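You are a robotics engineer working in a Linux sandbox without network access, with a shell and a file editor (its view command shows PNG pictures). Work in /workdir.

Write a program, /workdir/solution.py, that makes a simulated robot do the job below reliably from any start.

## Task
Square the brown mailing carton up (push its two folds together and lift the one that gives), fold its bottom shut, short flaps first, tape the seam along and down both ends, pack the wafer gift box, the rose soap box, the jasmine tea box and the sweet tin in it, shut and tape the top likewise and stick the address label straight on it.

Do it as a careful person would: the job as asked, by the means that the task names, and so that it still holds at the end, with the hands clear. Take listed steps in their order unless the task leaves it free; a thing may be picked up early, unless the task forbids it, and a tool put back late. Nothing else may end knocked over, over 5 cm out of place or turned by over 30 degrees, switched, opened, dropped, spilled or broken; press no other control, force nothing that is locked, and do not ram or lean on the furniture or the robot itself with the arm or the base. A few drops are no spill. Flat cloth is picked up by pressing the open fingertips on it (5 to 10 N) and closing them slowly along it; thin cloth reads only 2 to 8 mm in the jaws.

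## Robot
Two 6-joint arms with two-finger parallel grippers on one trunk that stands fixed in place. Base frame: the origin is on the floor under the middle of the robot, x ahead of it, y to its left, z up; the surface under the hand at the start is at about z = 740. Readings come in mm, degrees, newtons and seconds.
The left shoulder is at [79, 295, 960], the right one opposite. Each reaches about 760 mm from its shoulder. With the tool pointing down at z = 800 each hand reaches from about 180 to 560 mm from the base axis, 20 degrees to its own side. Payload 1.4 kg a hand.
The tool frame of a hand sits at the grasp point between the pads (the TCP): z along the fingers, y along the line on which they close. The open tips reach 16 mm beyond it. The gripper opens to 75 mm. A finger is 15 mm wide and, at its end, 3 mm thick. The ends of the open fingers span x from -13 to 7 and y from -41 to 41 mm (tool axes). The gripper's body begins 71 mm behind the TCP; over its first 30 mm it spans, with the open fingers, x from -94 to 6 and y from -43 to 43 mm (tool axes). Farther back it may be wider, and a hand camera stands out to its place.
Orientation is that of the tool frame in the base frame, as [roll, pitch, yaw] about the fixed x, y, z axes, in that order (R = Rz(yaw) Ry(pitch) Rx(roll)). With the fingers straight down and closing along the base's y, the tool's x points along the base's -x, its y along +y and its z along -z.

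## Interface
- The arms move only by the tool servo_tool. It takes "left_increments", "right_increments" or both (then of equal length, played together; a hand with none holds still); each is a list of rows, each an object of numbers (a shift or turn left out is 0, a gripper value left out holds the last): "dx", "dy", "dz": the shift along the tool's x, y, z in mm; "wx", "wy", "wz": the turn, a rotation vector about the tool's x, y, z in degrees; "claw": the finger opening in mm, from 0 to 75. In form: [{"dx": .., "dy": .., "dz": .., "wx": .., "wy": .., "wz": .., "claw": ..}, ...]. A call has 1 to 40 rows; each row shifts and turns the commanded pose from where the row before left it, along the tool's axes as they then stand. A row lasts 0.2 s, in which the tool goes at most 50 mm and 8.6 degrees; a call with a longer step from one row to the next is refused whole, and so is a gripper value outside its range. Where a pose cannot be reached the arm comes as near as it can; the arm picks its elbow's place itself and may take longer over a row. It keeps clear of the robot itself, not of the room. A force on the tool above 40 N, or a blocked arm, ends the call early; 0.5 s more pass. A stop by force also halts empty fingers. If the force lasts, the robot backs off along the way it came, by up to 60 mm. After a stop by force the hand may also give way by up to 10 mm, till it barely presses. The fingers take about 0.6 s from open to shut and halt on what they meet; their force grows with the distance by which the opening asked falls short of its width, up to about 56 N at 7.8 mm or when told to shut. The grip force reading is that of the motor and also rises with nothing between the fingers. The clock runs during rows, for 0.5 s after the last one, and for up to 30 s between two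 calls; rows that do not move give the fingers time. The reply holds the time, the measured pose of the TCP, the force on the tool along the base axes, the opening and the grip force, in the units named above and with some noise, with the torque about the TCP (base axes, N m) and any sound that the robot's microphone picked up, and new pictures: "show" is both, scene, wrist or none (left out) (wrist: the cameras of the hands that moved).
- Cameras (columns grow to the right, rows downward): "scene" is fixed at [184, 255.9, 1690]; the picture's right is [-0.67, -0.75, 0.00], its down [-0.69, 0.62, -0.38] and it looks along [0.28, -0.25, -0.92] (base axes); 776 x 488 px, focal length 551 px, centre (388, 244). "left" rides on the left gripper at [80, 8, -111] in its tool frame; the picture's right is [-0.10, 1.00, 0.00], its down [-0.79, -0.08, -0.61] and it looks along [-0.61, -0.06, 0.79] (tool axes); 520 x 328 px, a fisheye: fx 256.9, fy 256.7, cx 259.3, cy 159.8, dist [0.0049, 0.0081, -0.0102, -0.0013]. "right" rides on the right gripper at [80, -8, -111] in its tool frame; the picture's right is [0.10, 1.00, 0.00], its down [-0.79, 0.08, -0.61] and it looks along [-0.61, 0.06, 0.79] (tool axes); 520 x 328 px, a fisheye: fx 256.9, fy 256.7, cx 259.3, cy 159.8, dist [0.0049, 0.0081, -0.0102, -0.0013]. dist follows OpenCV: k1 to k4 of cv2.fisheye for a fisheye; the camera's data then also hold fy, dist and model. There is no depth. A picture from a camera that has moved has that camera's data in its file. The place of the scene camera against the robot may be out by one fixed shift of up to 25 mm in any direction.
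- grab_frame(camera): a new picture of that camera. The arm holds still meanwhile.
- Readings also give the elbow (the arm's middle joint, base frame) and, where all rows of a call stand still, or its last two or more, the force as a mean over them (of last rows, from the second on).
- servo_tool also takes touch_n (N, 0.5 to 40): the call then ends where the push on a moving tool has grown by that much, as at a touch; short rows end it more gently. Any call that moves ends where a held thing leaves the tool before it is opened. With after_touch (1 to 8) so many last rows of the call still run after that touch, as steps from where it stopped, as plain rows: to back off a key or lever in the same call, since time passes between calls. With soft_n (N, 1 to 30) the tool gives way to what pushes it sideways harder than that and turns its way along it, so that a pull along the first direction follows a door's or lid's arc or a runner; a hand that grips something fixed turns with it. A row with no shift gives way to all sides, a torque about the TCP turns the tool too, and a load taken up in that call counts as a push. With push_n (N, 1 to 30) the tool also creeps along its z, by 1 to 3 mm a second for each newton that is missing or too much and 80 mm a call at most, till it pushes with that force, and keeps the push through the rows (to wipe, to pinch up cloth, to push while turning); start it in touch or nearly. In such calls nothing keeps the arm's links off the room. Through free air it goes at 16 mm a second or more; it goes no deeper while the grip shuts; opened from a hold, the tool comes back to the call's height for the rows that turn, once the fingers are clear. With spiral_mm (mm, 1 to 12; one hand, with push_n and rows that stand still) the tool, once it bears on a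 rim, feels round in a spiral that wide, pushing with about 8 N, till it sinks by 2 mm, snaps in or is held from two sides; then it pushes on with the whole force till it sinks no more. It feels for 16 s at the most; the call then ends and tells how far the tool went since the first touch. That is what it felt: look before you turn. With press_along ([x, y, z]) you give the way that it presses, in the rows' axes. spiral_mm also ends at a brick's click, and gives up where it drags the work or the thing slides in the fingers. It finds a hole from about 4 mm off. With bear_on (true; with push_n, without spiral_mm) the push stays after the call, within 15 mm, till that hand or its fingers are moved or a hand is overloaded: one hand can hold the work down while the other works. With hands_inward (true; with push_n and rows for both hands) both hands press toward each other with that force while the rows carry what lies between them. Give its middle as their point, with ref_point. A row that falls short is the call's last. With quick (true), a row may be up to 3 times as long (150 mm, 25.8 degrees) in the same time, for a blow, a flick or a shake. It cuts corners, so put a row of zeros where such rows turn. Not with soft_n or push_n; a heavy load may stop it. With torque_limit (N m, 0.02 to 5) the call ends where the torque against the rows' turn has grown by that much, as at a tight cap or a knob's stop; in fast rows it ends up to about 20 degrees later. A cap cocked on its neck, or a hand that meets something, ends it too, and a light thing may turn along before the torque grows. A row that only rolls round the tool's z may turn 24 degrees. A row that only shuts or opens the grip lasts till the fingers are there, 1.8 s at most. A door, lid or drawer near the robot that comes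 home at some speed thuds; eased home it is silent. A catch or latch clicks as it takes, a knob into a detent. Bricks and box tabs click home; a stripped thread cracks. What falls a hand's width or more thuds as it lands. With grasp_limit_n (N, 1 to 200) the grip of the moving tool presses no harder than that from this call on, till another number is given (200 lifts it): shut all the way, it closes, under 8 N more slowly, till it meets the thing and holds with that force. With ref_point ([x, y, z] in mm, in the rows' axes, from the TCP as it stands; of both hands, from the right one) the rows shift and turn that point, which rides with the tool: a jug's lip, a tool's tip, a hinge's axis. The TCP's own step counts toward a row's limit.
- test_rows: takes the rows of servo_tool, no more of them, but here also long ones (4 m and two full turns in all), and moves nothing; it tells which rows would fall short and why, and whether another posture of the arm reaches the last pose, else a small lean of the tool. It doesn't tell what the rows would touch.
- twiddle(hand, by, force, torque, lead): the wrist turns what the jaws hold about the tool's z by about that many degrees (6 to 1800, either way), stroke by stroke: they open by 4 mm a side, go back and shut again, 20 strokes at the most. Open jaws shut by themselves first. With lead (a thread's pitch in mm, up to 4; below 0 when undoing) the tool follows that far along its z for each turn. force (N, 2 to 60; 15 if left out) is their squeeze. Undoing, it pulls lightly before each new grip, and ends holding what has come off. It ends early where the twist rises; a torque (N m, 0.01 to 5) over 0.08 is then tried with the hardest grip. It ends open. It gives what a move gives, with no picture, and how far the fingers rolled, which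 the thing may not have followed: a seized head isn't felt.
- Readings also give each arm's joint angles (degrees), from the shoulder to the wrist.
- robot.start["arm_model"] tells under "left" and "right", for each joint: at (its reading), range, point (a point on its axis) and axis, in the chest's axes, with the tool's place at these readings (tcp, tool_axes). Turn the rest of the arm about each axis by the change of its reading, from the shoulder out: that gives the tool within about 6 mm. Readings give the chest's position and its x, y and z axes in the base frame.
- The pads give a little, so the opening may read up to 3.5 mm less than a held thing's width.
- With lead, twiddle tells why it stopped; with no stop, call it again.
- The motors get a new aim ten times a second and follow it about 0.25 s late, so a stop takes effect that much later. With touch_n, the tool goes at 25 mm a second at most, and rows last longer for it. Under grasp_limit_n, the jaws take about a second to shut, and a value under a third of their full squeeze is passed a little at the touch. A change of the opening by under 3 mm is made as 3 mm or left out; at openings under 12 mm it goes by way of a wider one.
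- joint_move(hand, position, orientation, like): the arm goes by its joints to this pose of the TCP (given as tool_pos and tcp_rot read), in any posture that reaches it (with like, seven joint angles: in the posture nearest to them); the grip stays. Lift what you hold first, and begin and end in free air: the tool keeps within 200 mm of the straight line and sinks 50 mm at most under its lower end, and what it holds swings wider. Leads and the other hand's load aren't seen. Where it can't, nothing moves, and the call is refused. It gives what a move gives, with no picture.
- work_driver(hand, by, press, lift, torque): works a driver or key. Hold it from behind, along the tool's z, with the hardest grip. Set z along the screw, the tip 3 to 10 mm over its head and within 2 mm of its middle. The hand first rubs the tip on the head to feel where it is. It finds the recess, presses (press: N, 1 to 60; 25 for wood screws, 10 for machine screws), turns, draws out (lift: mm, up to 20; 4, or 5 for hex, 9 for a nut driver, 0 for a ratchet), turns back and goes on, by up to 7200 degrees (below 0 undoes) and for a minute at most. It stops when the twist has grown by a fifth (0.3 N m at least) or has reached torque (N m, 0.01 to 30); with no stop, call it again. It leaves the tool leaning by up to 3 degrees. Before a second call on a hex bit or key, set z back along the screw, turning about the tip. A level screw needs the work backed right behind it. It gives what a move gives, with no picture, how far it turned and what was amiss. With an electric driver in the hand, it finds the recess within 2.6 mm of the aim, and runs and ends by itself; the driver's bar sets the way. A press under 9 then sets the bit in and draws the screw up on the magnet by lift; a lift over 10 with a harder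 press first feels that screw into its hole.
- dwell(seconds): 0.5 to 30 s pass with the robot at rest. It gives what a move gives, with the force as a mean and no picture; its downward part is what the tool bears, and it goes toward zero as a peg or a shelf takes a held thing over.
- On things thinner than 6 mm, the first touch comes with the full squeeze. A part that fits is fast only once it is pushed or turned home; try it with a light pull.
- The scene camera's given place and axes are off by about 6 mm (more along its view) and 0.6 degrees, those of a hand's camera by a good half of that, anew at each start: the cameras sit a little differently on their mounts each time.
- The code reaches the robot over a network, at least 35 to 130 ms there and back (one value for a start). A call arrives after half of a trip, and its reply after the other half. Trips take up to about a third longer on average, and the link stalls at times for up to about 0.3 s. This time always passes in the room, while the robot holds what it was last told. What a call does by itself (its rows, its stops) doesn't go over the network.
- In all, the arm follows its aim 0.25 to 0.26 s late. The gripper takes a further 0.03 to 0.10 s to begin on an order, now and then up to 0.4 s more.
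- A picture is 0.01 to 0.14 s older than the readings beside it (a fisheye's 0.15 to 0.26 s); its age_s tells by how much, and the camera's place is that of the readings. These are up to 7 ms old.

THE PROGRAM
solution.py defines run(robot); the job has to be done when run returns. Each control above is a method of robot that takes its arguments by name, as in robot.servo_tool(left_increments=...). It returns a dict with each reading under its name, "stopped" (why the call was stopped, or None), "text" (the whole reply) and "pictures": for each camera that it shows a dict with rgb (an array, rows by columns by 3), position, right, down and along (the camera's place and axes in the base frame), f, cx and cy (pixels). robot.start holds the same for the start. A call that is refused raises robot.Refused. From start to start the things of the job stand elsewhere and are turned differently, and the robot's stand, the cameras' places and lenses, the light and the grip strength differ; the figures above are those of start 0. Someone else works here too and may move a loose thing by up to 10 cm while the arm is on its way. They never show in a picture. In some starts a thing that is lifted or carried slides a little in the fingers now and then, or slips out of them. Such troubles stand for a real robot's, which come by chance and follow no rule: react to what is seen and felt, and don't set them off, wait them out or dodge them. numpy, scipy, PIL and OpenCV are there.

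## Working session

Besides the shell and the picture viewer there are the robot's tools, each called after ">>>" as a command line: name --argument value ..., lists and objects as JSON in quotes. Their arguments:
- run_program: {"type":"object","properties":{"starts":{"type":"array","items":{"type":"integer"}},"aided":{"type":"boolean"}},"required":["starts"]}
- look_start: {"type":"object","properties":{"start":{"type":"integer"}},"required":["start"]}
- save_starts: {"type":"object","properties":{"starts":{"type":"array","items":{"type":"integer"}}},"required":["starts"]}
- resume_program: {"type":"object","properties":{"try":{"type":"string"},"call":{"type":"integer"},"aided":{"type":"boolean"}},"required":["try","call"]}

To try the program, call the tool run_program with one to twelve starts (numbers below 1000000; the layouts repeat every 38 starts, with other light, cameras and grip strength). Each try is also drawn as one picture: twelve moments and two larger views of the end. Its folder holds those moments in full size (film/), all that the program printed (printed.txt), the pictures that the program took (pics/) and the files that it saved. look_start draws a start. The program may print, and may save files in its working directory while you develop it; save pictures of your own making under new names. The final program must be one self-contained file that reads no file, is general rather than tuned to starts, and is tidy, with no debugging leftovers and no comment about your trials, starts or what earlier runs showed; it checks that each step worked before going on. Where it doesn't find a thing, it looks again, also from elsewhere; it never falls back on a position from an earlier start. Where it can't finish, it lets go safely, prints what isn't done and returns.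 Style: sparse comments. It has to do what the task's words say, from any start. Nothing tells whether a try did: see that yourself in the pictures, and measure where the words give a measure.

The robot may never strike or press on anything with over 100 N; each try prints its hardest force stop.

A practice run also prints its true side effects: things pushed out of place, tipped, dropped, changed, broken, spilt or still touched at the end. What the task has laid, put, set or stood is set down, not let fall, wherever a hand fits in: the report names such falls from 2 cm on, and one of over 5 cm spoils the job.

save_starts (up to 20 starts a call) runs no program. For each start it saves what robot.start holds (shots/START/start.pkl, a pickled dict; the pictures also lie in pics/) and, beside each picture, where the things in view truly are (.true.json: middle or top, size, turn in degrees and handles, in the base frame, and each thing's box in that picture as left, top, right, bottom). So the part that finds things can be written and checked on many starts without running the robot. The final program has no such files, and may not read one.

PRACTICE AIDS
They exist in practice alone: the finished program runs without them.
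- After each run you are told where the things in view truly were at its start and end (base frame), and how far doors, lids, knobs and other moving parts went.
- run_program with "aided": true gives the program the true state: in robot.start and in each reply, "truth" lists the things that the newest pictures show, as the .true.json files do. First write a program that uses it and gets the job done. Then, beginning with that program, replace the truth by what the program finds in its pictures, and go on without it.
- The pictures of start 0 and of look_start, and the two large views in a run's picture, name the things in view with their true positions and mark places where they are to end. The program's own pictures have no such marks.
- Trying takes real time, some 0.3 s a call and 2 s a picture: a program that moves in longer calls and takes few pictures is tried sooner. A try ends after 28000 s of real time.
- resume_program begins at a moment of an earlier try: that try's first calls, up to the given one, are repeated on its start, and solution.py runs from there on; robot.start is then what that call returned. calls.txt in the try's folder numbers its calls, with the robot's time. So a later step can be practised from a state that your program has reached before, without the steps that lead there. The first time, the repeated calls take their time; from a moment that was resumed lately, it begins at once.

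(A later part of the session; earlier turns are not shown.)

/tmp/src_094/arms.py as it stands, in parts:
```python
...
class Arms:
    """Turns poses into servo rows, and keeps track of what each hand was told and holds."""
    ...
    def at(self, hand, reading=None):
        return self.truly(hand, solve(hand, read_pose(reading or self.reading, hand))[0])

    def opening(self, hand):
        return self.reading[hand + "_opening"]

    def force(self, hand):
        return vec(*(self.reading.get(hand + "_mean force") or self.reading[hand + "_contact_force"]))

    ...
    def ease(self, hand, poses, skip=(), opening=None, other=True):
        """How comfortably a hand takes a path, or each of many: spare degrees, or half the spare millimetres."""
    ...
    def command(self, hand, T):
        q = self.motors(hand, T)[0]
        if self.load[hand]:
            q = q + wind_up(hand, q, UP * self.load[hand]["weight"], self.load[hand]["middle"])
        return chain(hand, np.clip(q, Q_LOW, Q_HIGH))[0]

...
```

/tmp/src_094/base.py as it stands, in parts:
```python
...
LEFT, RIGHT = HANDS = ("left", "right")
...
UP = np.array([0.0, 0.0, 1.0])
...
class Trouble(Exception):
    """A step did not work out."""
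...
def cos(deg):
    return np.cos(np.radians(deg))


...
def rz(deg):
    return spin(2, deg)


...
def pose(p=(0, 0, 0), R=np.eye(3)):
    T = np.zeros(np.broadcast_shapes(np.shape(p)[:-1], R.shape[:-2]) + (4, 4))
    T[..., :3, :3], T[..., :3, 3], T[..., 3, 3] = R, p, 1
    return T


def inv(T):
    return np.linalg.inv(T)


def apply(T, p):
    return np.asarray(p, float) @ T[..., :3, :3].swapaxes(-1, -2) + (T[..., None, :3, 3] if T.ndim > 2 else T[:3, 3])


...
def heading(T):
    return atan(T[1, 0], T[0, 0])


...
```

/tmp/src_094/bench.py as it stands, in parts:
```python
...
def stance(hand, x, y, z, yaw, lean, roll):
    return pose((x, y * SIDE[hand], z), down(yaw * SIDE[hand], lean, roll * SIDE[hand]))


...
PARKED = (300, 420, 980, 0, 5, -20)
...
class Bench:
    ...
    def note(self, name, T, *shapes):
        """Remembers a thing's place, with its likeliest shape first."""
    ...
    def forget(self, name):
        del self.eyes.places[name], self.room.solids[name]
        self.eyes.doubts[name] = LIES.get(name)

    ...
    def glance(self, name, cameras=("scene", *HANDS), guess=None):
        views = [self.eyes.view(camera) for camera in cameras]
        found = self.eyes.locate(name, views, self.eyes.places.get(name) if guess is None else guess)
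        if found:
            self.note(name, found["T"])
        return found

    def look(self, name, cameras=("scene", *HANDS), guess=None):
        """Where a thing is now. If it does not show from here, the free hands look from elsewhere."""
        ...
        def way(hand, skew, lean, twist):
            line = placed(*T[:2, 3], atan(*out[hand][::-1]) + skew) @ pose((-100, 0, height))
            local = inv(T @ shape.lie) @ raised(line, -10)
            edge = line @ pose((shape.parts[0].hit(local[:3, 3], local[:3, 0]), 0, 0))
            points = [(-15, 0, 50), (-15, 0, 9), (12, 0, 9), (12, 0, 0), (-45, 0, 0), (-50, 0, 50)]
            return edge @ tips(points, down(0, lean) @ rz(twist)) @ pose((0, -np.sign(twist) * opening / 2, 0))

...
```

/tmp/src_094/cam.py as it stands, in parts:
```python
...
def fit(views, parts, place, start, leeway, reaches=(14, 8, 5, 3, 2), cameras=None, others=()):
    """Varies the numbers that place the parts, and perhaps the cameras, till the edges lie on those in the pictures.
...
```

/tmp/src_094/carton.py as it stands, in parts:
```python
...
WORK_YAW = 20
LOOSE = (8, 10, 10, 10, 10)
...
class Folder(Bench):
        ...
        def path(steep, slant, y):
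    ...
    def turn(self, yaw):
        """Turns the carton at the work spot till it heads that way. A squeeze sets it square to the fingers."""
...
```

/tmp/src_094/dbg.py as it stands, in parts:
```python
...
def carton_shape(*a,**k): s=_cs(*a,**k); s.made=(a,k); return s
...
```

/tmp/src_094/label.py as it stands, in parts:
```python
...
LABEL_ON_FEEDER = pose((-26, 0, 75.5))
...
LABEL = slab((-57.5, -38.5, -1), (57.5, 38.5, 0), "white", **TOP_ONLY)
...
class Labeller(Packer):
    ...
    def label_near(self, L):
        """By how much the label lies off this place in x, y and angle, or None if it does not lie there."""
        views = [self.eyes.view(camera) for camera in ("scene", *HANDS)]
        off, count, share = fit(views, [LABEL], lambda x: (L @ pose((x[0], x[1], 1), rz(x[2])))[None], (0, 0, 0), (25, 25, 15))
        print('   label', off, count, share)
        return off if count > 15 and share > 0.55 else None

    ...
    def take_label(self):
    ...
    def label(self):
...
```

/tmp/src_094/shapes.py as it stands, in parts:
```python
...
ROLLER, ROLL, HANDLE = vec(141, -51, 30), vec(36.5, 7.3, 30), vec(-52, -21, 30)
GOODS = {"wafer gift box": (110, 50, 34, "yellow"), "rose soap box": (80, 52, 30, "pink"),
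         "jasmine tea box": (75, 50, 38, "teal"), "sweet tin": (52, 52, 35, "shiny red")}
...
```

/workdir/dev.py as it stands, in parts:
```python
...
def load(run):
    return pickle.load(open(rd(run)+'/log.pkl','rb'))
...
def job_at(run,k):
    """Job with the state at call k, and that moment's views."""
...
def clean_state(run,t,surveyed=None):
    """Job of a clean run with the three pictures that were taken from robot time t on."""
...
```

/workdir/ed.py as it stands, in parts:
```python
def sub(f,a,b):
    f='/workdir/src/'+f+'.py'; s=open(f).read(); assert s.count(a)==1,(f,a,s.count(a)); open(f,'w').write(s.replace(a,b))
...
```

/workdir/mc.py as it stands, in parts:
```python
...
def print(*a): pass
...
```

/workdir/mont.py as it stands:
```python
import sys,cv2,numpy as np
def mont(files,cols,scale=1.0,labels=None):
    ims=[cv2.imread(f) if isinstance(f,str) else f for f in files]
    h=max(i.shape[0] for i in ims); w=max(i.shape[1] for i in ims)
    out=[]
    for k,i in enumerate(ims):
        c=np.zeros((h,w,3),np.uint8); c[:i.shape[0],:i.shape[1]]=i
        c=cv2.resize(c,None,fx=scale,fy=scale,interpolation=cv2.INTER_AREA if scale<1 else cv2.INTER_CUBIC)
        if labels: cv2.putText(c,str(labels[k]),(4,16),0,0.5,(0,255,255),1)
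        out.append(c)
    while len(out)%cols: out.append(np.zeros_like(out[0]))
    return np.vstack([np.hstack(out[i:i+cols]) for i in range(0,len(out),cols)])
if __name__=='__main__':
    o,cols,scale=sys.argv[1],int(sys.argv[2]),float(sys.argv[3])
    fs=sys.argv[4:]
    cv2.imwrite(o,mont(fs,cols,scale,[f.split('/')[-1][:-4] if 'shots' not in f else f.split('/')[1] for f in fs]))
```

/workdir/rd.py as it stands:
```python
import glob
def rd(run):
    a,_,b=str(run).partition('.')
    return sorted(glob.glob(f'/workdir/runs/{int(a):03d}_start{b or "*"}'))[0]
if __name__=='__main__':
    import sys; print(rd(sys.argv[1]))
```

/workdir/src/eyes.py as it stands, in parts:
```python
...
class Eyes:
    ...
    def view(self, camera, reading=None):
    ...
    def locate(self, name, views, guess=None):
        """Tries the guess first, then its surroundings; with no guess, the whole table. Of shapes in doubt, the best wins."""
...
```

View /workdir/v/a.png

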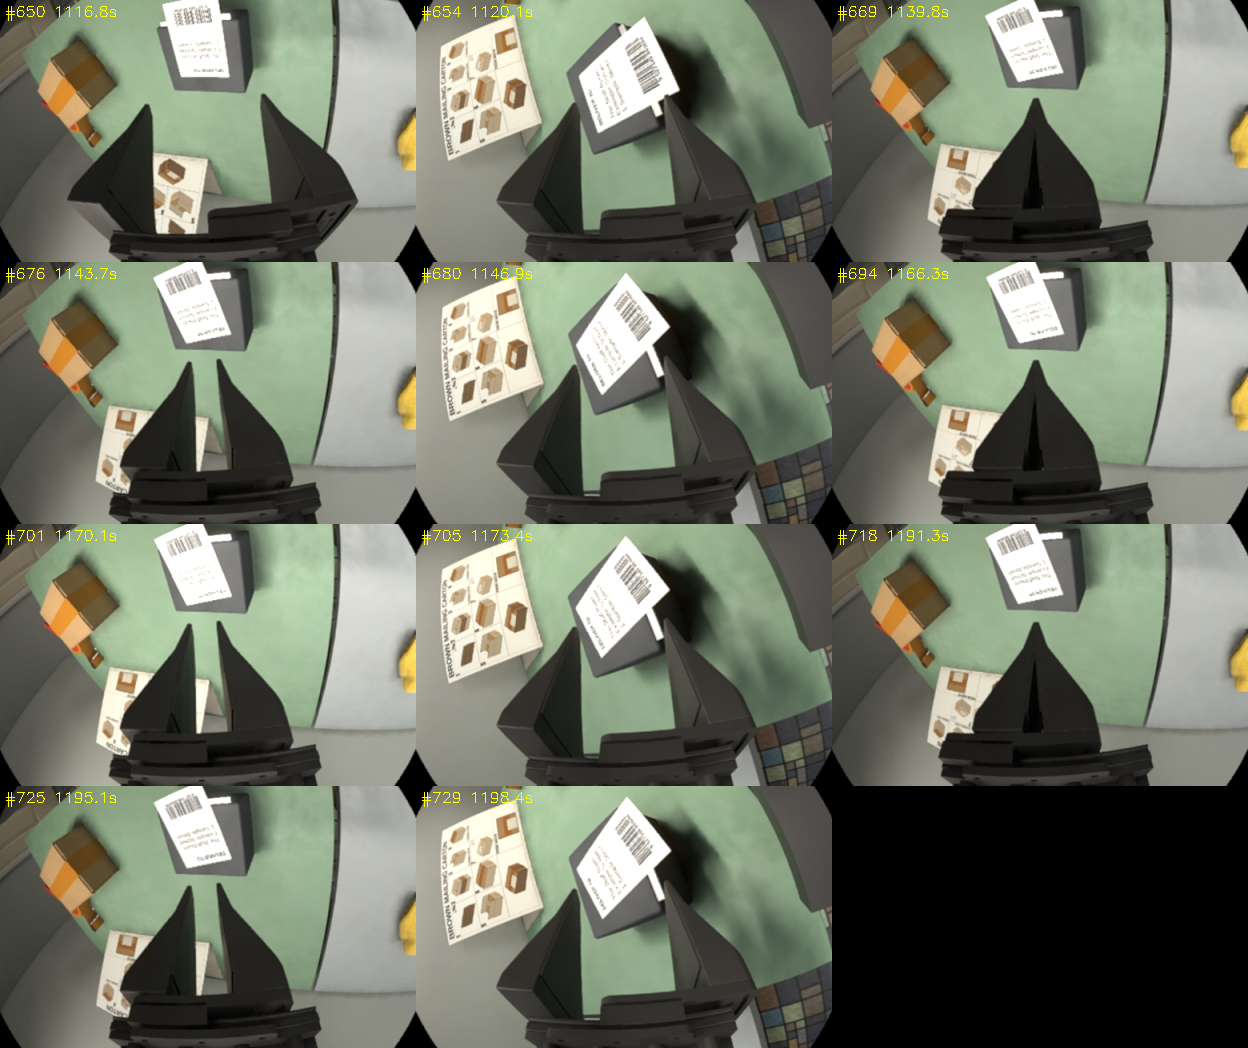

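```bash
cd /workdir && cat xb.py; cat src/x.py; sed -n 70,111p src/dbg.py; cat ed.py; cat cp.py
```

```text
import sys,pickle,glob,base64,os
src=''.join(open(f'src/{f}.py').read() for f in open('order.txt').read().split()+['dbg','x'])
if len(sys.argv)>1:
    d=__import__('rd').rd(sys.argv[1]); n=int(sys.argv[2])
    L=pickle.load(open(d+'/log.pkl','rb'))
    rd=[r for r in L[:n+1] if r and 'left_tool_pos' in r][-1]
    truth={t['name'].replace('brown mailing carton','c'):t for r in L[:n+1] if r and r.get('pictures') for t in r.get('truth') or []}
    st=dict(n=n,state=L[n]['state'],truth=truth,reading={k:v for k,v in rd.items() if k not in('pictures','state','truth')})
    src=src.replace('STATE=None','STATE=%r'%base64.b64encode(pickle.dumps(st)).decode()); print('resume',d,'t',rd['t'])
compile(src,'solution.py','exec')
open('solution.py','w').write(src)
def main(j): WATCH.extend(GOODS); steps(j,99)
def choose(options,rate,what,enough=6):
    t=time.time(); R=[]
    def r(o): R.append((rate(o),o)); return R[-1][0]
    VERB[0]=what in LOUD
    try: return _choose(options,r,what,enough)
    finally:
        sc,ch=max(R,key=lambda p:p[0],default=(-99,None))
        f=lambda c:'T(%d,%d,%d,%d)'%(*c[:3,3],heading(c)) if isinstance(c,np.ndarray) and c.shape==(4,4) else '('+' '.join(map(f,c))+')' if isinstance(c,(tuple,list)) else str(c)
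        print('   chose',what,'%.1f'%sc,f(ch)[:100],'(%d, %.1fs)'%(len(R),time.time()-t))
        if sc<0 and R: VERB[0]=True; rate(ch)
        VERB[0]=False
CS=[None]; _cs=carton_shape
def carton_shape(*a,**k): s=_cs(*a,**k); s.made=(a,k); return s
def steps(j,upto=99,limit=7):
    n=0
    for i,(w,f,*a) in enumerate(j.steps()[:upto]):
        k=0
        while getattr(j,'done',0)<=i:
            try:
                if f(*a): j.done=i+1
            except (Trouble,P.Refused) as t:
                mark('TROUBLE in %s: %s [%s]'%(f.__name__,t,'/'.join(x.name for x in traceback.extract_tb(t.__traceback__)[2:] if x.name not in('go','move','send')))); n+=1
                if n>=limit: return
                j.let_go()
            k+=1; mark('%d %s %s %s'%(i,f.__name__,a,'done' if getattr(j,'done',0)>i else 'round'))
            if k>13: return print('TROUBLE: too many rounds')
def gun_report(j,r):
    ld=j.arms.load[RIGHT]
    if not ld or ld['name']!='gun' or 'carton' not in j.eyes.places: return
    S=j.eyes.places['carton']; G=j.arms.at(RIGHT,r if 'left_tool_pos' in r else None)@inv(ld['grip'])
    def d(G):
        L=inv(S)@G; h=-L[:3,0]
        return '%s a %.0f side %.0f twist %.0f'%(apply(L,ROLLER),atan(h[2],h[1]),np.degrees(np.arcsin(h[0])),np.degrees(np.arcsin(L[0,1])))
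    t=[t for t in r.get('truth') or [] if t['name']=='red tape gun' and r.get('pictures')]
    s=''
    if t:
        t=t[0]
        def res(w):
            R=turned(w)@G[:3,:3]
            return [*(R@vec(-93,-17.3,0)+t['centre']-t['handles'][0]),1.5*np.hypot(R[0,0],R[1,0])*wrap(heading(R)-t['yaw']),1.5*(np.degrees(np.arccos(np.clip(R[2,2],-1,1)))-t.get('tilt',0)),*(0.15*w)]
        s='| true '+d(pose(t['centre'],turned(least_squares(res,np.zeros(3)+.1).x)@G[:3,:3])@pose((0,0,-29)))
    if G[2,3]>TABLE+70 and (s or 'left_tool_pos' in r): print('      gun',d(G),s)
def sub(f,a,b):
    f='/workdir/src/'+f+'.py'; s=open(f).read(); assert s.count(a)==1,(f,a,s.count(a)); open(f,'w').write(s.replace(a,b))
def swap(f,name,new):
    """replace the def/class called name"""
    import re
    f='/workdir/src/'+f+'.py'; L=open(f).read().split('\n')
    I=[i for i,l in enumerate(L) if re.match(r' {0,4}(def|class) %s\b'%name,l)]; assert len(I)==1,(name,I); i=I[0]
    ind=len(L[i])-len(L[i].lstrip()); k=i+1
    while k<len(L) and (not L[k].strip() or len(L[k])-len(L[k].lstrip())>ind): k+=1
    while not L[k-1].strip(): k-=1
    L[i:k]=new.strip('\n').split('\n') if new else []; open(f,'w').write('\n'.join(L))
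# cp.py RUN cols scale call:cam[:x0,y0,x1,y1] ... pictures by CALL number (nearest at or after)
import sys,pickle,cv2
from mont import mont
from rd import rd
ims=[];N=[];logs={}
run=sys.argv[1]; box=None
for a in sys.argv[4:]:
    if ':' not in a: run=a; continue
    if run not in logs: logs[run]=pickle.load(open(rd(run)+'/log.pkl','rb'))
    L=logs[run]; n,cam,*b=a.split(':'); n=int(n); cam=dict(s='scene',l='left',r='right')[cam[0]]
    if b: box=[int(x) for x in b[0].split(',')] if b[0] else None
    while not(L[n] and cam in (L[n].get('pictures') or {})): n+=1
    i=L[n]['pictures'][cam]['rgb'][...,::-1].copy()
    if box: i=i[box[1]:box[3],box[0]:box[2]]
    ims.append(i.copy()); N.append('%s %d%s'%(run,n,cam[0]))
m=mont(ims,int(sys.argv[2]),float(sys.argv[3]),N); print(m.shape); cv2.imwrite('v/a.png',m)
```

```bash
cd /workdir && export OMP_NUM_THREADS=1 && cat > fake.py <<'E'
# fake.py RUN.START CALL DONE END FLAPS [lost]: log.pkl for a clean run, so that xb.py can resume at CALL (both hands parked)
exec(open('dev.py').read())
run,n,done,end,flaps=sys.argv[1],int(sys.argv[2]),int(sys.argv[3]),sys.argv[4],eval(sys.argv[5])
t=float(open(rd(run)+'/calls.txt').readlines()[n-1].split()[1])
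j=clean_state(run,t); made=((end,flaps,LOOSE),{})
j.note('carton',j.spot,carton_shape(*made[0])); j.glance('carton'); j.done=done
for name in GOODS if done>11 else (): j.forget(name)
j.forget('gun'); j.glance('gun')
if len(sys.argv)>6: j.forget('gun')
for h in HANDS: j.arms.aim[h]=stance(h,*PARKED); j.arms.sent[h]=j.arms.command(h,j.arms.aim[h])
st={m:{k:v for k,v in o.__dict__.items() if k not in('robot','room','arms','eyes','reading','shapes','doubts')} for m,o in dict(job=j,arms=j.arms,room=j.room,eyes=j.eyes).items()}
st.update(shape=(made,j.eyes.shapes['carton'].angles))
pickle.dump([None]*n+[dict(j.arms.reading,state=st,t=t,pictures={})],open(rd(run)+'/log.pkl','wb'))
E
python3 fake.py 94.23515 648 13 top '(90,90,90,90)' | tail -3
cat > src/x.py <<'E'
def main(j):
    WATCH.append('address label')
    send=j.arms.send
    def s(*a):
        send(*a); pic('left','scene')
        if 'feeder' in j.eyes.places:
            L=j.eyes.places['feeder']@LABEL_ON_FEEDER; T=inv(L)@j.arms.at(LEFT); o=j.arms.opening(LEFT)/2
            print('      tips',apply(T,(-2,o,16)),apply(T,(-2,-o,16)),'L',L[:3,3])
    j.turn(WORK_YAW+11)
    Arms.send=lambda self,*a: s(*a)
    j.take_label()
E
python3 xb.py 94.23515 648
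```

```text
survey share 0.8633911368015414
   carton [(697, 0.86, 159, 0)] [412 -52] 26 [ 0 85 89 85 83]
   gun [(245, 0.82, 46, 0), (71, 0.31, 29, 2), (75, 0.27, 40, 3)] [ 550 -240] 61 []
resume /workdir/runs/094_start23515 t 1116.7
```

>>> resume_program --try "094_start23515" --call 648 --aided true

```text
start 23515: the program ran to its end; ended at 1131 s after 33 calls; force stops 0; side effects: pc label is still touched; picture: runs/096_start23515/film.png
truly, at the start (base frame, mm): brown mailing carton middle [399.0, 69.0, 742.0], turned -106.0 degrees; wafer gift box middle [450.0, 381.0, 757.0], turned 105.0 degrees; brown mailing carton inside top [356.0, 81.0, 818.0], turned -106.0 degrees; rose soap box middle [589.0, 109.0, 755.0], turned 166.0 degrees; jasmine tea box middle [638.0, 371.0, 759.0], turned -160.0 degrees; sweet tin middle [616.0, -54.0, 757.0], turned 107.0 degrees; address label middle [304.0, 348.0, 815.0], turned -87.0 degrees; label feeder middle [330.0, 349.0, 777.0], turned -87.0 degrees; brown mailing carton back bottom flap middle [272.0, -50.0, 751.0], turned to 0.0 degrees (shut 90.0, open 0.0); brown mailing carton back wall middle [357.0, -75.0, 751.0], turned to 178.0 degrees (shut 90.0, open 0.0); brown mailing carton front bottom flap middle [313.0, 94.0, 742.0], turned to 0.0 degrees (shut 90.0, open 0.0); brown mailing carton left bottom flap middle [326.0, 121.0, 748.0], turned to 0.0 degrees (shut 90.0, open 0.0); brown mailing carton back top flap middle [442.0, -100.0, 751.0], turned to 0.0 degrees (shut 90.0, open 0.0); brown mailing carton left wall middle [407.0, 98.0, 748.0], turned to 2.0 degrees (shut 90.0, open 0.0); brown mailing carton front top flap middle [484.0, 44.0, 742.0], turned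 to 0.0 degrees (shut 90.0, open 0.0); brown mailing carton left top flap middle [489.0, 74.0, 748.0], turned to 0.0 degrees (shut 90.0, open 0.0)
truly, at the end (base frame, mm): brown mailing carton middle [341.0, -86.0, 792.0], turned 116.0 degrees; address label middle [301.0, 347.0, 884.0], turned -91.0 degrees; label feeder middle [330.0, 349.0, 777.0], turned -87.0 degrees; brown mailing carton left top flap middle [439.0, -113.0, 839.0], turned to 90.0 degrees (shut 90.0, open 0.0); brown mailing carton left wall middle [456.0, -148.0, 792.0], turned to 88.9 degrees (shut 90.0, open 0.0); brown mailing carton right wall middle [363.0, 45.0, 792.0], turned to 88.9 degrees (shut 90.0, open 0.0); brown mailing carton front top flap middle [375.0, -70.0, 843.0], turned to 90.3 degrees (shut 90.0, open 0.0); red tape gun middle [548.0, -242.0, 769.0], turned 61.0 degrees; brown mailing carton right top flap middle [380.0, 11.0, 839.0], turned to 90.0 degrees (shut 90.0, open 0.0); brown mailing carton back top flap middle [443.0, -33.0, 843.0], turned to 90.3 degrees (shut 90.0, open 0.0)
truly, parts that move: brown mailing carton back bottom flap turns from 90 (shut) to 0 (open) degrees: 0 at the start, -18.9 to 90.4 on the way, 90 at the end; brown mailing carton back wall turns from 90 (shut) to 0 (open) degrees: 178 at the start, 45 to 178 on the way, 91.1 at the end; brown mailing carton front bottom flap turns from 90 (shut) to 0 (open) degrees: 0 at the start, 0 to 90.5 on the way, 90 at the end; brown mailing carton left bottom flap turns from 90 (shut) to 0 (open) degrees: 0 at the start, 0 to 144.8 on the way, 89.7 at the end; brown mailing carton back top flap turns from 90 (shut) to 0 (open) degrees: 0 at the start, -18.8 to 90.3 on the way, 90.3 at the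 end; brown mailing carton left wall turns from 90 (shut) to 0 (open) degrees: 2 at the start, 2 to 135 on the way, 88.9 at the end; brown mailing carton front top flap turns from 90 (shut) to 0 (open) degrees: 0 at the start, 0 to 90.3 on the way, 90.3 at the end; brown mailing carton left top flap turns from 90 (shut) to 0 (open) degrees: 0 at the start, 0 to 134.3 on the way, 90 at the end
```

```bash
cd /workdir && grep -v TEXT runs/096_start23515/out.txt | sed 's/T .*address/addr/' | cut -c1-170 | uniq | head -60; python3 - <<'E'
import pickle
L=pickle.load(open('/workdir/runs/096_start23515/log.pkl','rb'))
print(' '.join('%d:l'%i for i,x in enumerate(L) if x and 'left' in (x.get('pictures') or {})))
E
```

```text
    addr  [304 348 815] -87.0 0;
   carton [(714, 0.87, 158, 0)] [412 -52] 26 [ 0 85 84 85 81]
   feeder [(230, 0.9, 97, 0)] [332 349] 2 []
   label [-0.2  0.1  0. ] 104 0.9811320754716981
   chose take the label 14.8 (68 -30 1 20) (8, 0.0s)
#652 travel/s l t 1120.0 [262 403 885] e [0 3 5] F [0.6 0.3 0.5] op 57.8
    addr  [304 348 815] -87.0 0;
      tips [-56.7  52.2  34.4] [-15.1  36.4  71.3] L [306.1 347.8 815.5]
    addr  [304 348 815] -87.0 0;
   feeder [(80, 0.61, 49, 0), (79, 0.59, 49, 0), (24, 0.23, 46, 0)] [332 355] 3 []
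#657 settle/s l t 1121.8 [262 409 846] e [0 4 6] F [ 0.9 -0.8  0.9] op 57.8
    addr  [304 348 815] -87.0 0;
      tips [-56.7  52.6  -5.3] [-14.9  37.3  31.6] L [307.  354.1 815.5]
#660 take_label/s l t 1123.2 [271 392 835] e [-2  4  4] F [ 0.2  1.5 -0.7] op 57.8
    addr  [304 348 815] -87.0 0;
      tips [-48.4  34.9 -16.7] [-6.7 19.6 20.3] L [307.  354.1 815.5]
    addr  [304 348 815] -87.0 0;
#664 take_label/s l t 1124.3 [268 391 842] e [-2  4  4] F [ 0.1  2.5 -1.1] op 37.7
    addr  [305 347 821] -87.0 0;
      tips [-46.4  32.2  -2.4] [-15.8  24.7  18.4] L [307.  354.1 815.5]
    addr  [305 347 821] -87.0 0;
#668 take_label/s l t 1125.5 [270 391 849] e [0 4 5] F [ 0.1  1.  -0.3] op 17.7
    addr  [307 347 830] -87.0 7;
      tips [-36.9  29.5  10. ] [-21.3  27.9  18.3] L [307.  354.1 815.5]
    addr  [307 347 830] -87.0 7;
#672 take_label/s l t 1127.2 [274 390 852] e [1 5 5] F [ 0.3  1.2 -0.6] op 0.3
    addr  [316 348 833] -87.0 2;
      tips [-25.8  28.2  16.5] [-25.5  28.2  16.6] L [307.  354.1 815.5]
#675 grip/s l t 1128.1 [274 390 852] e [1 5 5] F [ 0.5  0.6 -0.3] op 0.3
    addr  [316 348 833] -87.0 1;
      tips [-25.8  28.2  16.5] [-25.5  28.2  16.6] L [307.  354.1 815.5]
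    addr  [316 348 833] -87.0 1;
#679 take_label/s l t 1130.8 [288 388 940] e [0 3 3] F [-0.4 -0.1 -2.6] op 0.3
    addr  [301 347 884] -91.0 73;
      tips [-12.6  24.9 105.2] [-12.4  24.9 105.3] L [307.  354.1 815.5]
=== end at call 681 (no readings)
648:l 650:l 652:l 653:l 656:l 658:l 661:l 663:l 665:l 667:l 669:l 671:l 673:l 676:l 678:l 680:l
```

```bash
cd /workdir && export OMP_NUM_THREADS=1 && cat > /tmp/lf.py <<'E'
exec(open('dev.py').read())
import builtins,re,functools
def print(*a): pass
os.makedirs('/tmp/lf',exist_ok=True); _load=load
for d in sorted(glob.glob('runs/0[789]*_start*'))[int(sys.argv[1])::2]:
    if not os.path.exists(d+'/out.txt') or not os.path.exists(d+'/log.pkl'): continue
    m=re.search(r'chose take the label.*\n(?:.*\n)*?#(\d+) \S*travel\S* l',open(d+'/out.txt').read())
    if not m: continue
    r='%d.%s'%(int(d[5:8]),d.split('start')[1]); k=int(m.group(1)); f='/tmp/lf/%s.pkl'%r
    if not os.path.exists(f):
        L=_load(r); pickle.dump([None]*k+L[k:k+6],open(f,'wb')); del L
    load=lambda r:pickle.load(open(f,'rb'))
    L=load(r); j,V=job_at(r,k)
    t=[t for x in L[k:] for t in x.get('truth') or [] if t['name']=='address label' and x.get('pictures')]
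    if not t or 'left' not in V: continue
    t=t[0]; TL=pose(t['centre'],rz(t['yaw']+90)); L0=j.eyes.places['feeder']@LABEL_ON_FEEDER
    e=lambda T:np.int_(np.round([*(inv(TL)@T)[:3,3],heading(inv(TL)@T)]))
    fd=j.eyes.locate('feeder',[V['scene'],V['left']],j.eyes.places['feeder']); out=[e(L0)[[0,1,3]],e(j.eyes.places['feeder']@LABEL_ON_FEEDER)[[0,1,3]]]
    for lz in (.01,6):
        x,c,sh=fit([V['left']],[LABEL],lambda x:(L0@pose(x[:3]+UP,rz(x[3])))[None],(0,0,0,0),(25,25,lz,15)); out+=[e(L0@pose(x[:3],rz(x[3]))),c,round(sh,2)]
    builtins.print(r,*out,flush=True)
E
(python3 - 0 < /tmp/lf.py > /tmp/m0.txt 2>&1 & python3 - 1 < /tmp/lf.py > /tmp/m1.txt 2>&1; wait); cat /tmp/m0.txt /tmp/m1.txt | tr -s ' '
```

```text
71.16 [5 0 0] [ 6 2 -2] [8 7 0 0] 43 1.02 [ 9 6 -1 0] 43 1.0
71.34 [ 3 -6 0] [ 5 -7 -1] [ 4 -7 1 -1] 44 0.98 [ 4 -7 1 -1] 44 0.98
73.33 [2 4 0] [4 6 0] [4 6 0 0] 46 1.0 [5 6 0 0] 46 1.0
74.17 [ 1 -9 0] [ 5 -9 0] [ 5 -9 1 -1] 43 0.98 [ 4 -9 2 -1] 43 0.98
74.19 [ 5 2 -1] [ 5 4 -1] [ 5 4 0 -1] 46 1.0 [ 6 4 -1 -1] 46 1.0
74.21 [1 5 0] [1 4 0] [1 4 0 0] 45 0.98 [ 2 4 -1 0] 45 0.98
74.6 [ 3 -4 0] [ 1 -3 0] [ 1 -3 1 0] 45 0.98 [ 1 -3 1 0] 45 0.98
76.20 [3 1 0] [2 2 0] [0 2 1 0] 46 1.0 [0 2 1 0] 46 1.0
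76.26 [5 5 1] [7 6 1] [7 5 1 0] 44 0.98 [6 5 2 0] 44 1.0
76.31 [ 1 -1 0] [1 3 1] [1 3 0 0] 44 1.0 [1 3 0 0] 44 1.0
76.36 [ 2 -1 0] [ 2 -1 -1] [ 2 -1 1 -1] 42 0.93 [ 2 -1 1 -1] 42 0.93
84.130 [5 2 0] [ 6 6 -1] [9 7 0 0] 41 1.0 [ 9 6 -1 0] 41 1.0
84.185 [0 6 0] [6 2 0] [6 2 0 0] 43 0.98 [6 2 0 0] 43 0.98
84.39 [4 1 0] [7 1 0] [ 8 1 1 -1] 35 1.0 [ 6 1 2 -1] 44 1.0
87.105 [ 5 -2 0] [ 7 0 -1] [7 1 0 0] 43 0.93 [ 9 1 -2 -1] 46 1.0
87.125 [ 3 -1 0] [ 4 -1 0] [ 4 -1 0 0] 45 1.0 [ 5 -1 0 0] 45 1.0
87.136 [2 2 0] [ 4 1 -1] [ 4 0 0 -1] 36 1.0 [ 4 1 0 -1] 36 0.97
87.169 [ 6 -2 -1] [ 5 -3 -1] [10 -3 1 -1] 44 1.0 [10 -4 1 -1] 44 1.0
89.101 [ 3 -2 0] [4 0 0] [4 0 0 0] 46 1.0 [ 4 -1 0 0] 46 1.0
89.111 [2 3 0] [ 3 0 -1] [ 6 0 0 -1] 44 1.0 [ 6 0 0 -1] 44 1.0
89.129 [-2 -1 0] [ 0 -1 0] [ 0 -1 1 0] 43 0.98 [ 0 -1 1 0] 43 0.98
89.148 [ 4 -1 0] [ 5 -1 -1] [ 5 -1 1 0] 43 0.98 [ 5 -1 2 0] 43 0.98
89.165 [ 2 -4 0] [ 3 -7 -1] [ 3 -7 1 -1] 42 0.98 [ 2 -7 1 -1] 42 1.0
90.117 [ 4 2 -1] [5 1 0] [2 1 1 0] 46 1.0 [2 1 1 0] 46 1.0
90.163 [5 0 0] [7 0 0] [6 0 0 0] 42 0.95 [7 0 0 0] 42 0.95
90.171 [ 3 2 -1] [3 4 0] [3 3 0 0] 43 0.93 [ 4 3 -2 0] 46 1.0
90.179 [2 4 0] [3 4 0] [2 4 1 0] 43 0.98 [2 4 1 0] 43 0.98
92.231 [ 4 3 -1] [4 3 0] [3 2 0 0] 46 1.0 [ 4 2 -1 0] 46 1.0
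92.3854 [4 0 0] [ 9 -1 1] [ 9 -1 0 0] 39 1.0 [ 9 -1 0 0] 39 1.0
92.5779 [4 3 0] [ 4 4 -1] [3 4 0 0] 46 1.0 [ 4 4 -1 0] 46 1.0
93.171 [ 3 1 -1] [3 2 0] [2 2 0 0] 46 1.0 [2 2 0 0] 46 1.0
93.192 [ 3 -2 0] [ 7 -5 -1] [ 7 -5 0 0] 39 1.0 [ 7 -5 0 0] 39 1.0
93.269 [4 2 0] [3 3 0] [2 2 1 0] 46 1.0 [2 2 1 0] 46 1.0
93.5779 [5 3 0] [4 4 0] [3 3 0 0] 46 1.0 [ 4 3 -1 0] 46 1.0
71.12 [ 4 -1 0] [4 0 0] [4 0 1 0] 46 1.0 [4 0 1 0] 46 1.0
71.2 [ 2 -1 0] [ 3 -2 -1] [ 2 -2 0 -1] 40 1.03 [ 2 -2 0 -1] 40 1.03
71.22 [1 6 0] [ 3 7 -1] [ 3 7 1 -1] 38 0.97 [ 2 6 2 -1] 38 0.97
71.25 [ 3 -1 0] [3 1 0] [4 0 0 0] 45 0.98 [4 0 0 0] 45 0.98
71.37 [5 4 0] [ 7 2 -1] [ 6 2 1 -1] 31 1.03 [ 6 2 1 -1] 31 1.07
74.0 [0 2 0] [1 0 1] [1 0 0 0] 46 1.0 [ 2 0 -1 0] 46 1.0
74.18 [ 3 -1 -1] [ 3 0 -1] [ 3 0 1 -1] 45 0.98 [ 2 0 1 -1] 45 0.98
74.24 [ 0 -6 0] [ 1 -8 0] [ 1 -8 0 0] 41 1.02 [ 2 -7 -1 0] 41 1.0
74.5 [ 2 -4 0] [ 4 -5 0] [ 4 -5 0 0] 45 1.0 [ 5 -5 0 0] 45 1.0
76.23 [3 0 0] [ 7 -1 0] [ 6 -1 1 0] 44 0.98 [ 6 -1 1 0] 44 0.98
76.28 [ 9 -3 0] [11 -4 0] [10 -4 0 -1] 45 0.98 [12 -4 -2 -1] 45 0.98
76.30 [ 3 0 -1] [ 4 -1 -1] [ 4 -1 1 -1] 46 1.0 [ 4 -1 1 -1] 46 1.0
76.32 [ 4 -2 0] [ 7 -5 0] [ 6 -5 0 0] 45 1.02 [ 7 -5 -1 0] 45 1.02
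76.7 [ 5 -1 -1] [ 5 0 -1] [ 5 -1 1 -1] 44 0.98 [ 4 -1 2 -1] 44 0.98
84.128 [ 4 -1 -1] [ 4 -2 -1] [ 6 -2 0 -1] 44 1.0 [ 6 -2 0 -1] 44 1.0
84.142 [10 -3 -1] [11 -3 -1] [10 -4 1 -1] 45 0.98 [10 -4 2 -1] 45 0.98
84.186 [ 3 -1 0] [ 3 -5 0] [ 3 -4 0 0] 44 0.98 [ 3 -4 0 0] 44 0.98
87.100 [ 1 -6 0] [ 4 -8 0] [ 4 -8 0 0] 35 1.0 [ 4 -8 0 0] 35 1.0
87.124 [3 0 0] [ 4 1 -1] [ 3 1 0 -1] 45 0.98 [ 3 1 0 -1] 45 0.98
87.135 [-1 7 0] [1 7 0] [1 7 0 0] 44 0.98 [2 7 0 0] 44 0.98
89.103 [1 4 0] [ 2 3 -1] [1 4 1 0] 45 0.98 [0 3 1 0] 45 0.98
89.113 [5 4 0] [ 8 0 -1] [ 9 0 0 -1] 35 0.97 [ 9 1 -1 -1] 35 0.97
89.132 [2 1 0] [ 4 2 -1] [ 5 2 1 -1] 43 0.98 [ 4 2 2 -1] 43 0.98
89.182 [ 3 -3 -1] [ 4 -3 -1] [ 5 -4 0 -1] 46 1.0 [ 5 -4 0 -1] 46 1.0
90.147 [2 3 0] [6 5 0] [5 5 0 0] 45 0.98 [ 7 5 -2 0] 46 1.0
90.158 [ 3 -6 0] [ 5 -7 0] [ 5 -6 0 0] 44 1.0 [ 6 -6 0 0] 44 1.0
90.167 [4 0 0] [8 0 0] [7 0 1 0] 44 1.0 [7 0 2 0] 44 1.0
90.176 [ 0 -5 0] [ 3 -7 0] [ 3 -7 0 0] 40 1.03 [ 3 -7 0 0] 40 1.03
90.184 [3 1 0] [ 5 -2 0] [ 5 -2 0 0] 44 1.0 [ 5 -2 0 0] 44 1.0
92.5539 [ 4 -2 -1] [ 5 0 -1] [ 5 0 0 -1] 45 1.02 [ 6 0 -1 -1] 44 1.0
93.111 [2 3 0] [ 2 0 -1] [ 6 0 0 -1] 44 1.0 [ 7 0 0 -1] 44 1.0
93.184 [3 0 0] [ 5 -1 0] [ 5 -1 0 0] 45 1.0 [ 5 -1 0 0] 45 1.0
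93.191 [ 2 1 -1] [ 4 -1 -1] [ 4 0 1 -1] 45 1.0 [ 3 -1 1 -1] 45 1.0
93.198 [2 1 0] [5 0 0] [5 0 0 0] 44 1.0 [5 0 0 0] 44 1.0
93.3854 [5 0 0] [ 5 -1 1] [ 9 -1 0 0] 36 1.0 [ 9 -1 -1 0] 36 1.0
96.23515 [2 0 0] [3 6 1] [3 5 0 0] 42 1.0 [4 5 0 0] 42 1.0
```

```bash
cd /workdir && python3 cp.py 96.23515 3 1.5 658:l:140,20,420,220 661:l 665:l 669:l 676:l 680:l
```

```text
(600, 1260, 3)
```

View /workdir/v/a.png

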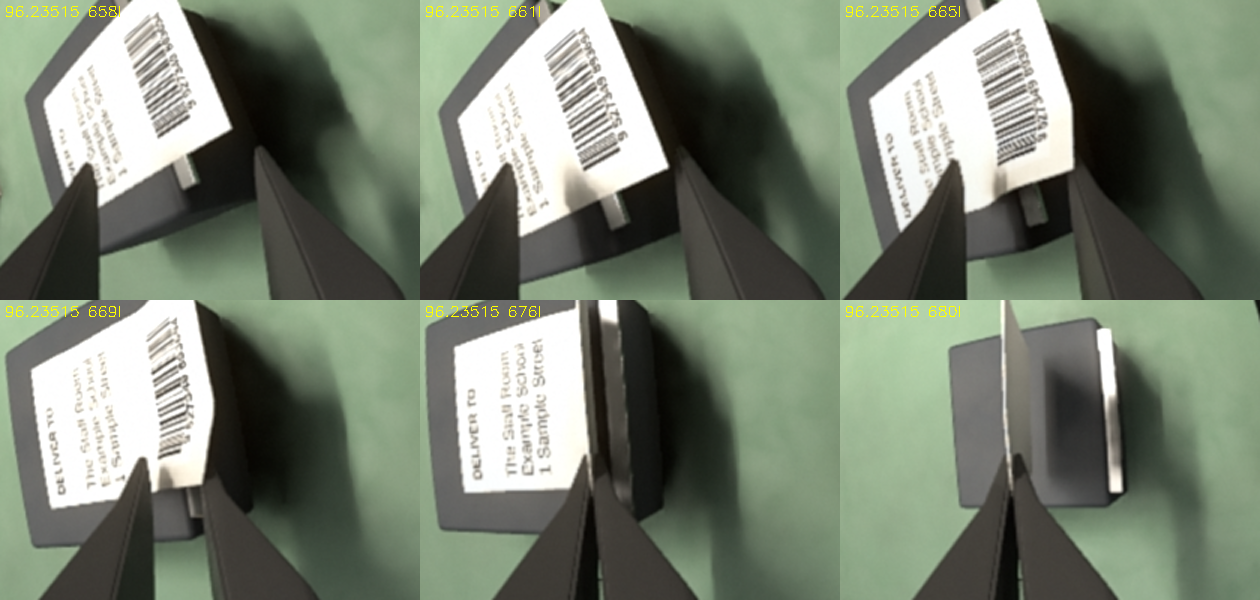

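```bash
cd /workdir && cat > src/x.py <<'E'
def main(j):
    WATCH.append('address label'); pic('left','scene')
    L=pose((307,354.1,815.5),rz(3.5)); T=inv(L)@j.arms.at(LEFT); o=j.arms.opening(LEFT)/2
    print('      tips',apply(T,(-2,o,16)),apply(T,(-2,-o,16)),j.arms.force(LEFT),o*2)
E
python3 xb.py 94.23515 648
```

```text
resume /workdir/runs/094_start23515 t 1116.7
```

>>> resume_program --try "094_start23515" --call 659 --aided true

```text
start 23515: the program ran to its end; ended at 1126 s after 2 calls; force stops 0; side effects: pc label is still touched; picture: runs/097_start23515/film.png
truly, at the start (base frame, mm): brown mailing carton middle [399.0, 69.0, 742.0], turned -106.0 degrees; wafer gift box middle [450.0, 381.0, 757.0], turned 105.0 degrees; brown mailing carton inside top [356.0, 81.0, 818.0], turned -106.0 degrees; rose soap box middle [589.0, 109.0, 755.0], turned 166.0 degrees; jasmine tea box middle [638.0, 371.0, 759.0], turned -160.0 degrees; sweet tin middle [616.0, -54.0, 757.0], turned 107.0 degrees; address label middle [304.0, 348.0, 815.0], turned -87.0 degrees; label feeder middle [330.0, 349.0, 777.0], turned -87.0 degrees; brown mailing carton back bottom flap middle [272.0, -50.0, 751.0], turned to 0.0 degrees (shut 90.0, open 0.0); brown mailing carton back wall middle [357.0, -75.0, 751.0], turned to 178.0 degrees (shut 90.0, open 0.0); brown mailing carton front bottom flap middle [313.0, 94.0, 742.0], turned to 0.0 degrees (shut 90.0, open 0.0); brown mailing carton left bottom flap middle [326.0, 121.0, 748.0], turned to 0.0 degrees (shut 90.0, open 0.0); brown mailing carton back top flap middle [442.0, -100.0, 751.0], turned to 0.0 degrees (shut 90.0, open 0.0); brown mailing carton left wall middle [407.0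, 98.0, 748.0], turned to 2.0 degrees (shut 90.0, open 0.0); brown mailing carton front top flap middle [484.0, 44.0, 742.0], turned to 0.0 degrees (shut 90.0, open 0.0); brown mailing carton left top flap middle [489.0, 74.0, 748.0], turned to 0.0 degrees (shut 90.0, open 0.0)
truly, at the end (base frame, mm): brown mailing carton middle [341.0, -86.0, 792.0], turned 116.0 degrees; address label middle [305.0, 346.0, 822.0], turned -87.0 degrees; label feeder middle [330.0, 349.0, 777.0], turned -87.0 degrees; brown mailing carton right wall middle [363.0, 45.0, 792.0], turned to 88.9 degrees (shut 90.0, open 0.0); brown mailing carton left top flap middle [439.0, -113.0, 839.0], turned to 90.0 degrees (shut 90.0, open 0.0); brown mailing carton left wall middle [456.0, -148.0, 792.0], turned to 88.9 degrees (shut 90.0, open 0.0); brown mailing carton front top flap middle [375.0, -70.0, 843.0], turned to 90.3 degrees (shut 90.0, open 0.0); brown mailing carton right top flap middle [380.0, 11.0, 839.0], turned to 90.0 degrees (shut 90.0, open 0.0); red tape gun middle [548.0, -242.0, 769.0], turned 61.0 degrees; brown mailing carton right bottom flap middle [380.0, 11.0, 745.0], turned to 89.7 degrees (shut 90.0, open 0.0); brown mailing carton front bottom flap middle [375.0, -70.0, 742.0], turned to 90.0 degrees (shut 90.0, open 0.0); brown mailing carton back top flap middle [443.0, -33.0, 843.0], turned to 90.3 degrees (shut 90.0, open 0.0)
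truly, parts that move: brown mailing carton back bottom flap turns from 90 (shut) to 0 (open) degrees: 0 at the start, 0 to 0 on the way, 0 at the end; brown mailing carton back wall turns from 90 (shut) to 0 (open) degrees: 178 at the start, 178 to 178 on the way, 178 at the end; brown mailing carton front bottom flap turns from 90 (shut) to 0 (open) degrees: 0 at the start, 0 to 90 on the way, 90 at the end; brown mailing carton left bottom flap turns from 90 (shut) to 0 (open) degrees: 0 at the start, 0 to 0 on the way, 0 at the end; brown mailing carton back top flap turns from 90 (shut) to 0 (open) degrees: 0 at the start, 0 to 90.3 on the way, 90.3 at the end; brown mailing carton left wall turns from 90 (shut) to 0 (open) degrees: 2 at the start, 2 to 88.9 on the way, 88.9 at the end; brown mailing carton front top flap turns from 90 (shut) to 0 (open) degrees: 0 at the start, 0 to 90.3 on the way, 90.3 at the end; brown mailing carton left top flap turns from 90 (shut) to 0 (open) degrees: 0 at the start, 0 to 90 on the way, 90 at the end
```

```bash
cd /workdir && export OMP_NUM_THREADS=1 && grep -n "print(" src/bench.py src/label.py && python3 - <<'E'
from ed import sub,swap
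sub('label','''    def label_near(self, L):''','''    def label_near(self, L, cameras=("scene", *HANDS)):''')
sub('label','''        views = [self.eyes.view(camera) for camera in ("scene", *HANDS)]
        off, count''','''        views = [self.eyes.view(camera) for camera in cameras]
        off, count''')
sub('label','''    def label_hold(self''','''    def label_on_feeder(self, *cameras):
        L = self.look("feeder", cameras) @ LABEL_ON_FEEDER
        off = self.label_near(L, cameras)
        if off is None:
            raise Trouble("the label is not on its feeder")
        return L @ pose((off[0], off[1], 0), rz(off[2]))

    def label_hold(self''')
sub('label','''        L = self.look("feeder") @ LABEL_ON_FEEDER
        if self.label_near(L) is None:
            raise Trouble("the label is not on its feeder")
''','''        L = self.label_on_feeder("scene", *HANDS)
''')
sub('label','''self.look("feeder", ("scene", LEFT)) @ LABEL_ON_FEEDER''','''self.label_on_feeder("scene", LEFT)''')
sub('label','''                return min(arms.ease(LEFT, way(L, *style)[:5]''','''                free_corner = apply(inv(self.eyes.places["feeder"] @ LABEL_ON_FEEDER) @ L, (0, 38 * style[2], 0))
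                return min(arms.ease(LEFT, way(L, *style)[:5]''')
sub('label','''free_corner = apply(inv(self.eyes.places["feeder"] @ LABEL_ON_FEEDER) @ L, (0, 38 * style[2], 0))''','''set_back = apply(inv(self.eyes.places["feeder"] @ LABEL_ON_FEEDER) @ L, (0, 38 * style[2], 0))[0]''')
sub('label','''("carton",), 0) + 5)''','''("carton",), 0) + 5, 17 - set_back)''')

sub('shapes','''self.width, self.holds, self.turns = None, [], (0, 180)''','''self.width, self.holds, self.loose_holds, self.turns = None, [], [], (0, 180)''')
sub('shapes','''        shape.holds = [(0, 0, height - 15), (22 - length / 2, 0, height - 15)][:1 + (length > 60)]
        shape.turns = range(0, 360, 30 if is_round else 180)
''','''        shape.turns = range(0, 360, 30 if is_round else 180)
        shape.holds = [(0, 0, height - 15, turn, 0) for turn in shape.turns]
        shape.holds += [((22 - length / 2) * cos(turn), 0, height - 15, turn, 0.3) for turn in shape.turns if length > 60]
''')
sub('shapes','''        shape.width, shape.holds = np.abs(R[1]) @ (0, 22, 28), [apply(shape.lie, HANDLE) + (4 if onward is None else -11, 0, -13)]
''','''        neck, butt = apply(shape.lie, [HANDLE, HANDLE - (68, 0, 0)]) + (4 if onward is None else -11, 0, -13)
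        shape.width = np.abs(R[1]) @ (0, 22, 28)
        shape.holds = [(*point, turn, cost) for point, cost in ((neck, 0), (butt, DRAG_ONLY)) for turn in shape.turns]
''')
sub('shapes','''self.width, self.holds, self.loose_holds, self.turns = None, [], [], (0, 180)''','''self.width, self.holds, self.turns = None, [], (0, 180)''')
sub('shapes','''it falls toward its proper face."""''','''it falls toward its proper face.
    A hold is a point, the hand's yaw and a cost; from DRAG_ONLY on it is too far off the middle to lift by."""''')
sub('shapes','''TOP_ONLY = dict''','''DRAG_ONLY = 5.0
TOP_ONLY = dict''')
E
grep -n "def plan_shift" -A32 src/bench.py | tail -14
```

```text
src/bench.py:88:        print('survey share', share)
src/bench.py:125:    def footprint(self, name, T):
src/bench.py:133:        points, blocks = self.footprint(name, T), self.reserved + self.room.solids["robot"][:1]
src/bench.py:137:        points = self.footprint(name, T)
src/bench.py:275:        print('   shift', name, hand, 'drag' * drag, 'cost %.1f' % totals.min(), np.int_(T[:2, 3]), int(heading(T)), '->', np.int_(places[totals.argmin()][:2, 3]), int(heading(places[totals.argmin()])), 'z', grip[:3, 2])
src/label.py:38:        print('   label', off, count, share)
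src/label.py:48:        print('   label held', x, count, share)
269-        grips, costs = self.grips(name, askew=True)
270-        for h in HANDS if close.any() else ():
271-            first = costs + worry(self.grip_ease(name, h, T @ grips))
272-            moves += [(first[k] + worry(self.grip_ease(name, h, places[close] @ grips[k])) + to_go[close], places[close], h, grips[k], True)
273-                      for k in np.argsort(first)[:25]]
274-        totals, places, hand, grip, drag = min(moves, key=lambda move: move[0].min())
275-        print('   shift', name, hand, 'drag' * drag, 'cost %.1f' % totals.min(), np.int_(T[:2, 3]), int(heading(T)), '->', np.int_(places[totals.argmin()][:2, 3]), int(heading(places[totals.argmin()])), 'z', grip[:3, 2])
276-        return totals.min(), hand, grip, places[totals.argmin()], drag
277-
278-    def bring(self, name, wanted):
279-        """Moves a thing till it lies on its proper face at a place that costs little. Grips that are askew only drag it."""
280-        moves, drawn = 0, None
281-        for _ in range(9):
282-            T = self.look(name)
```

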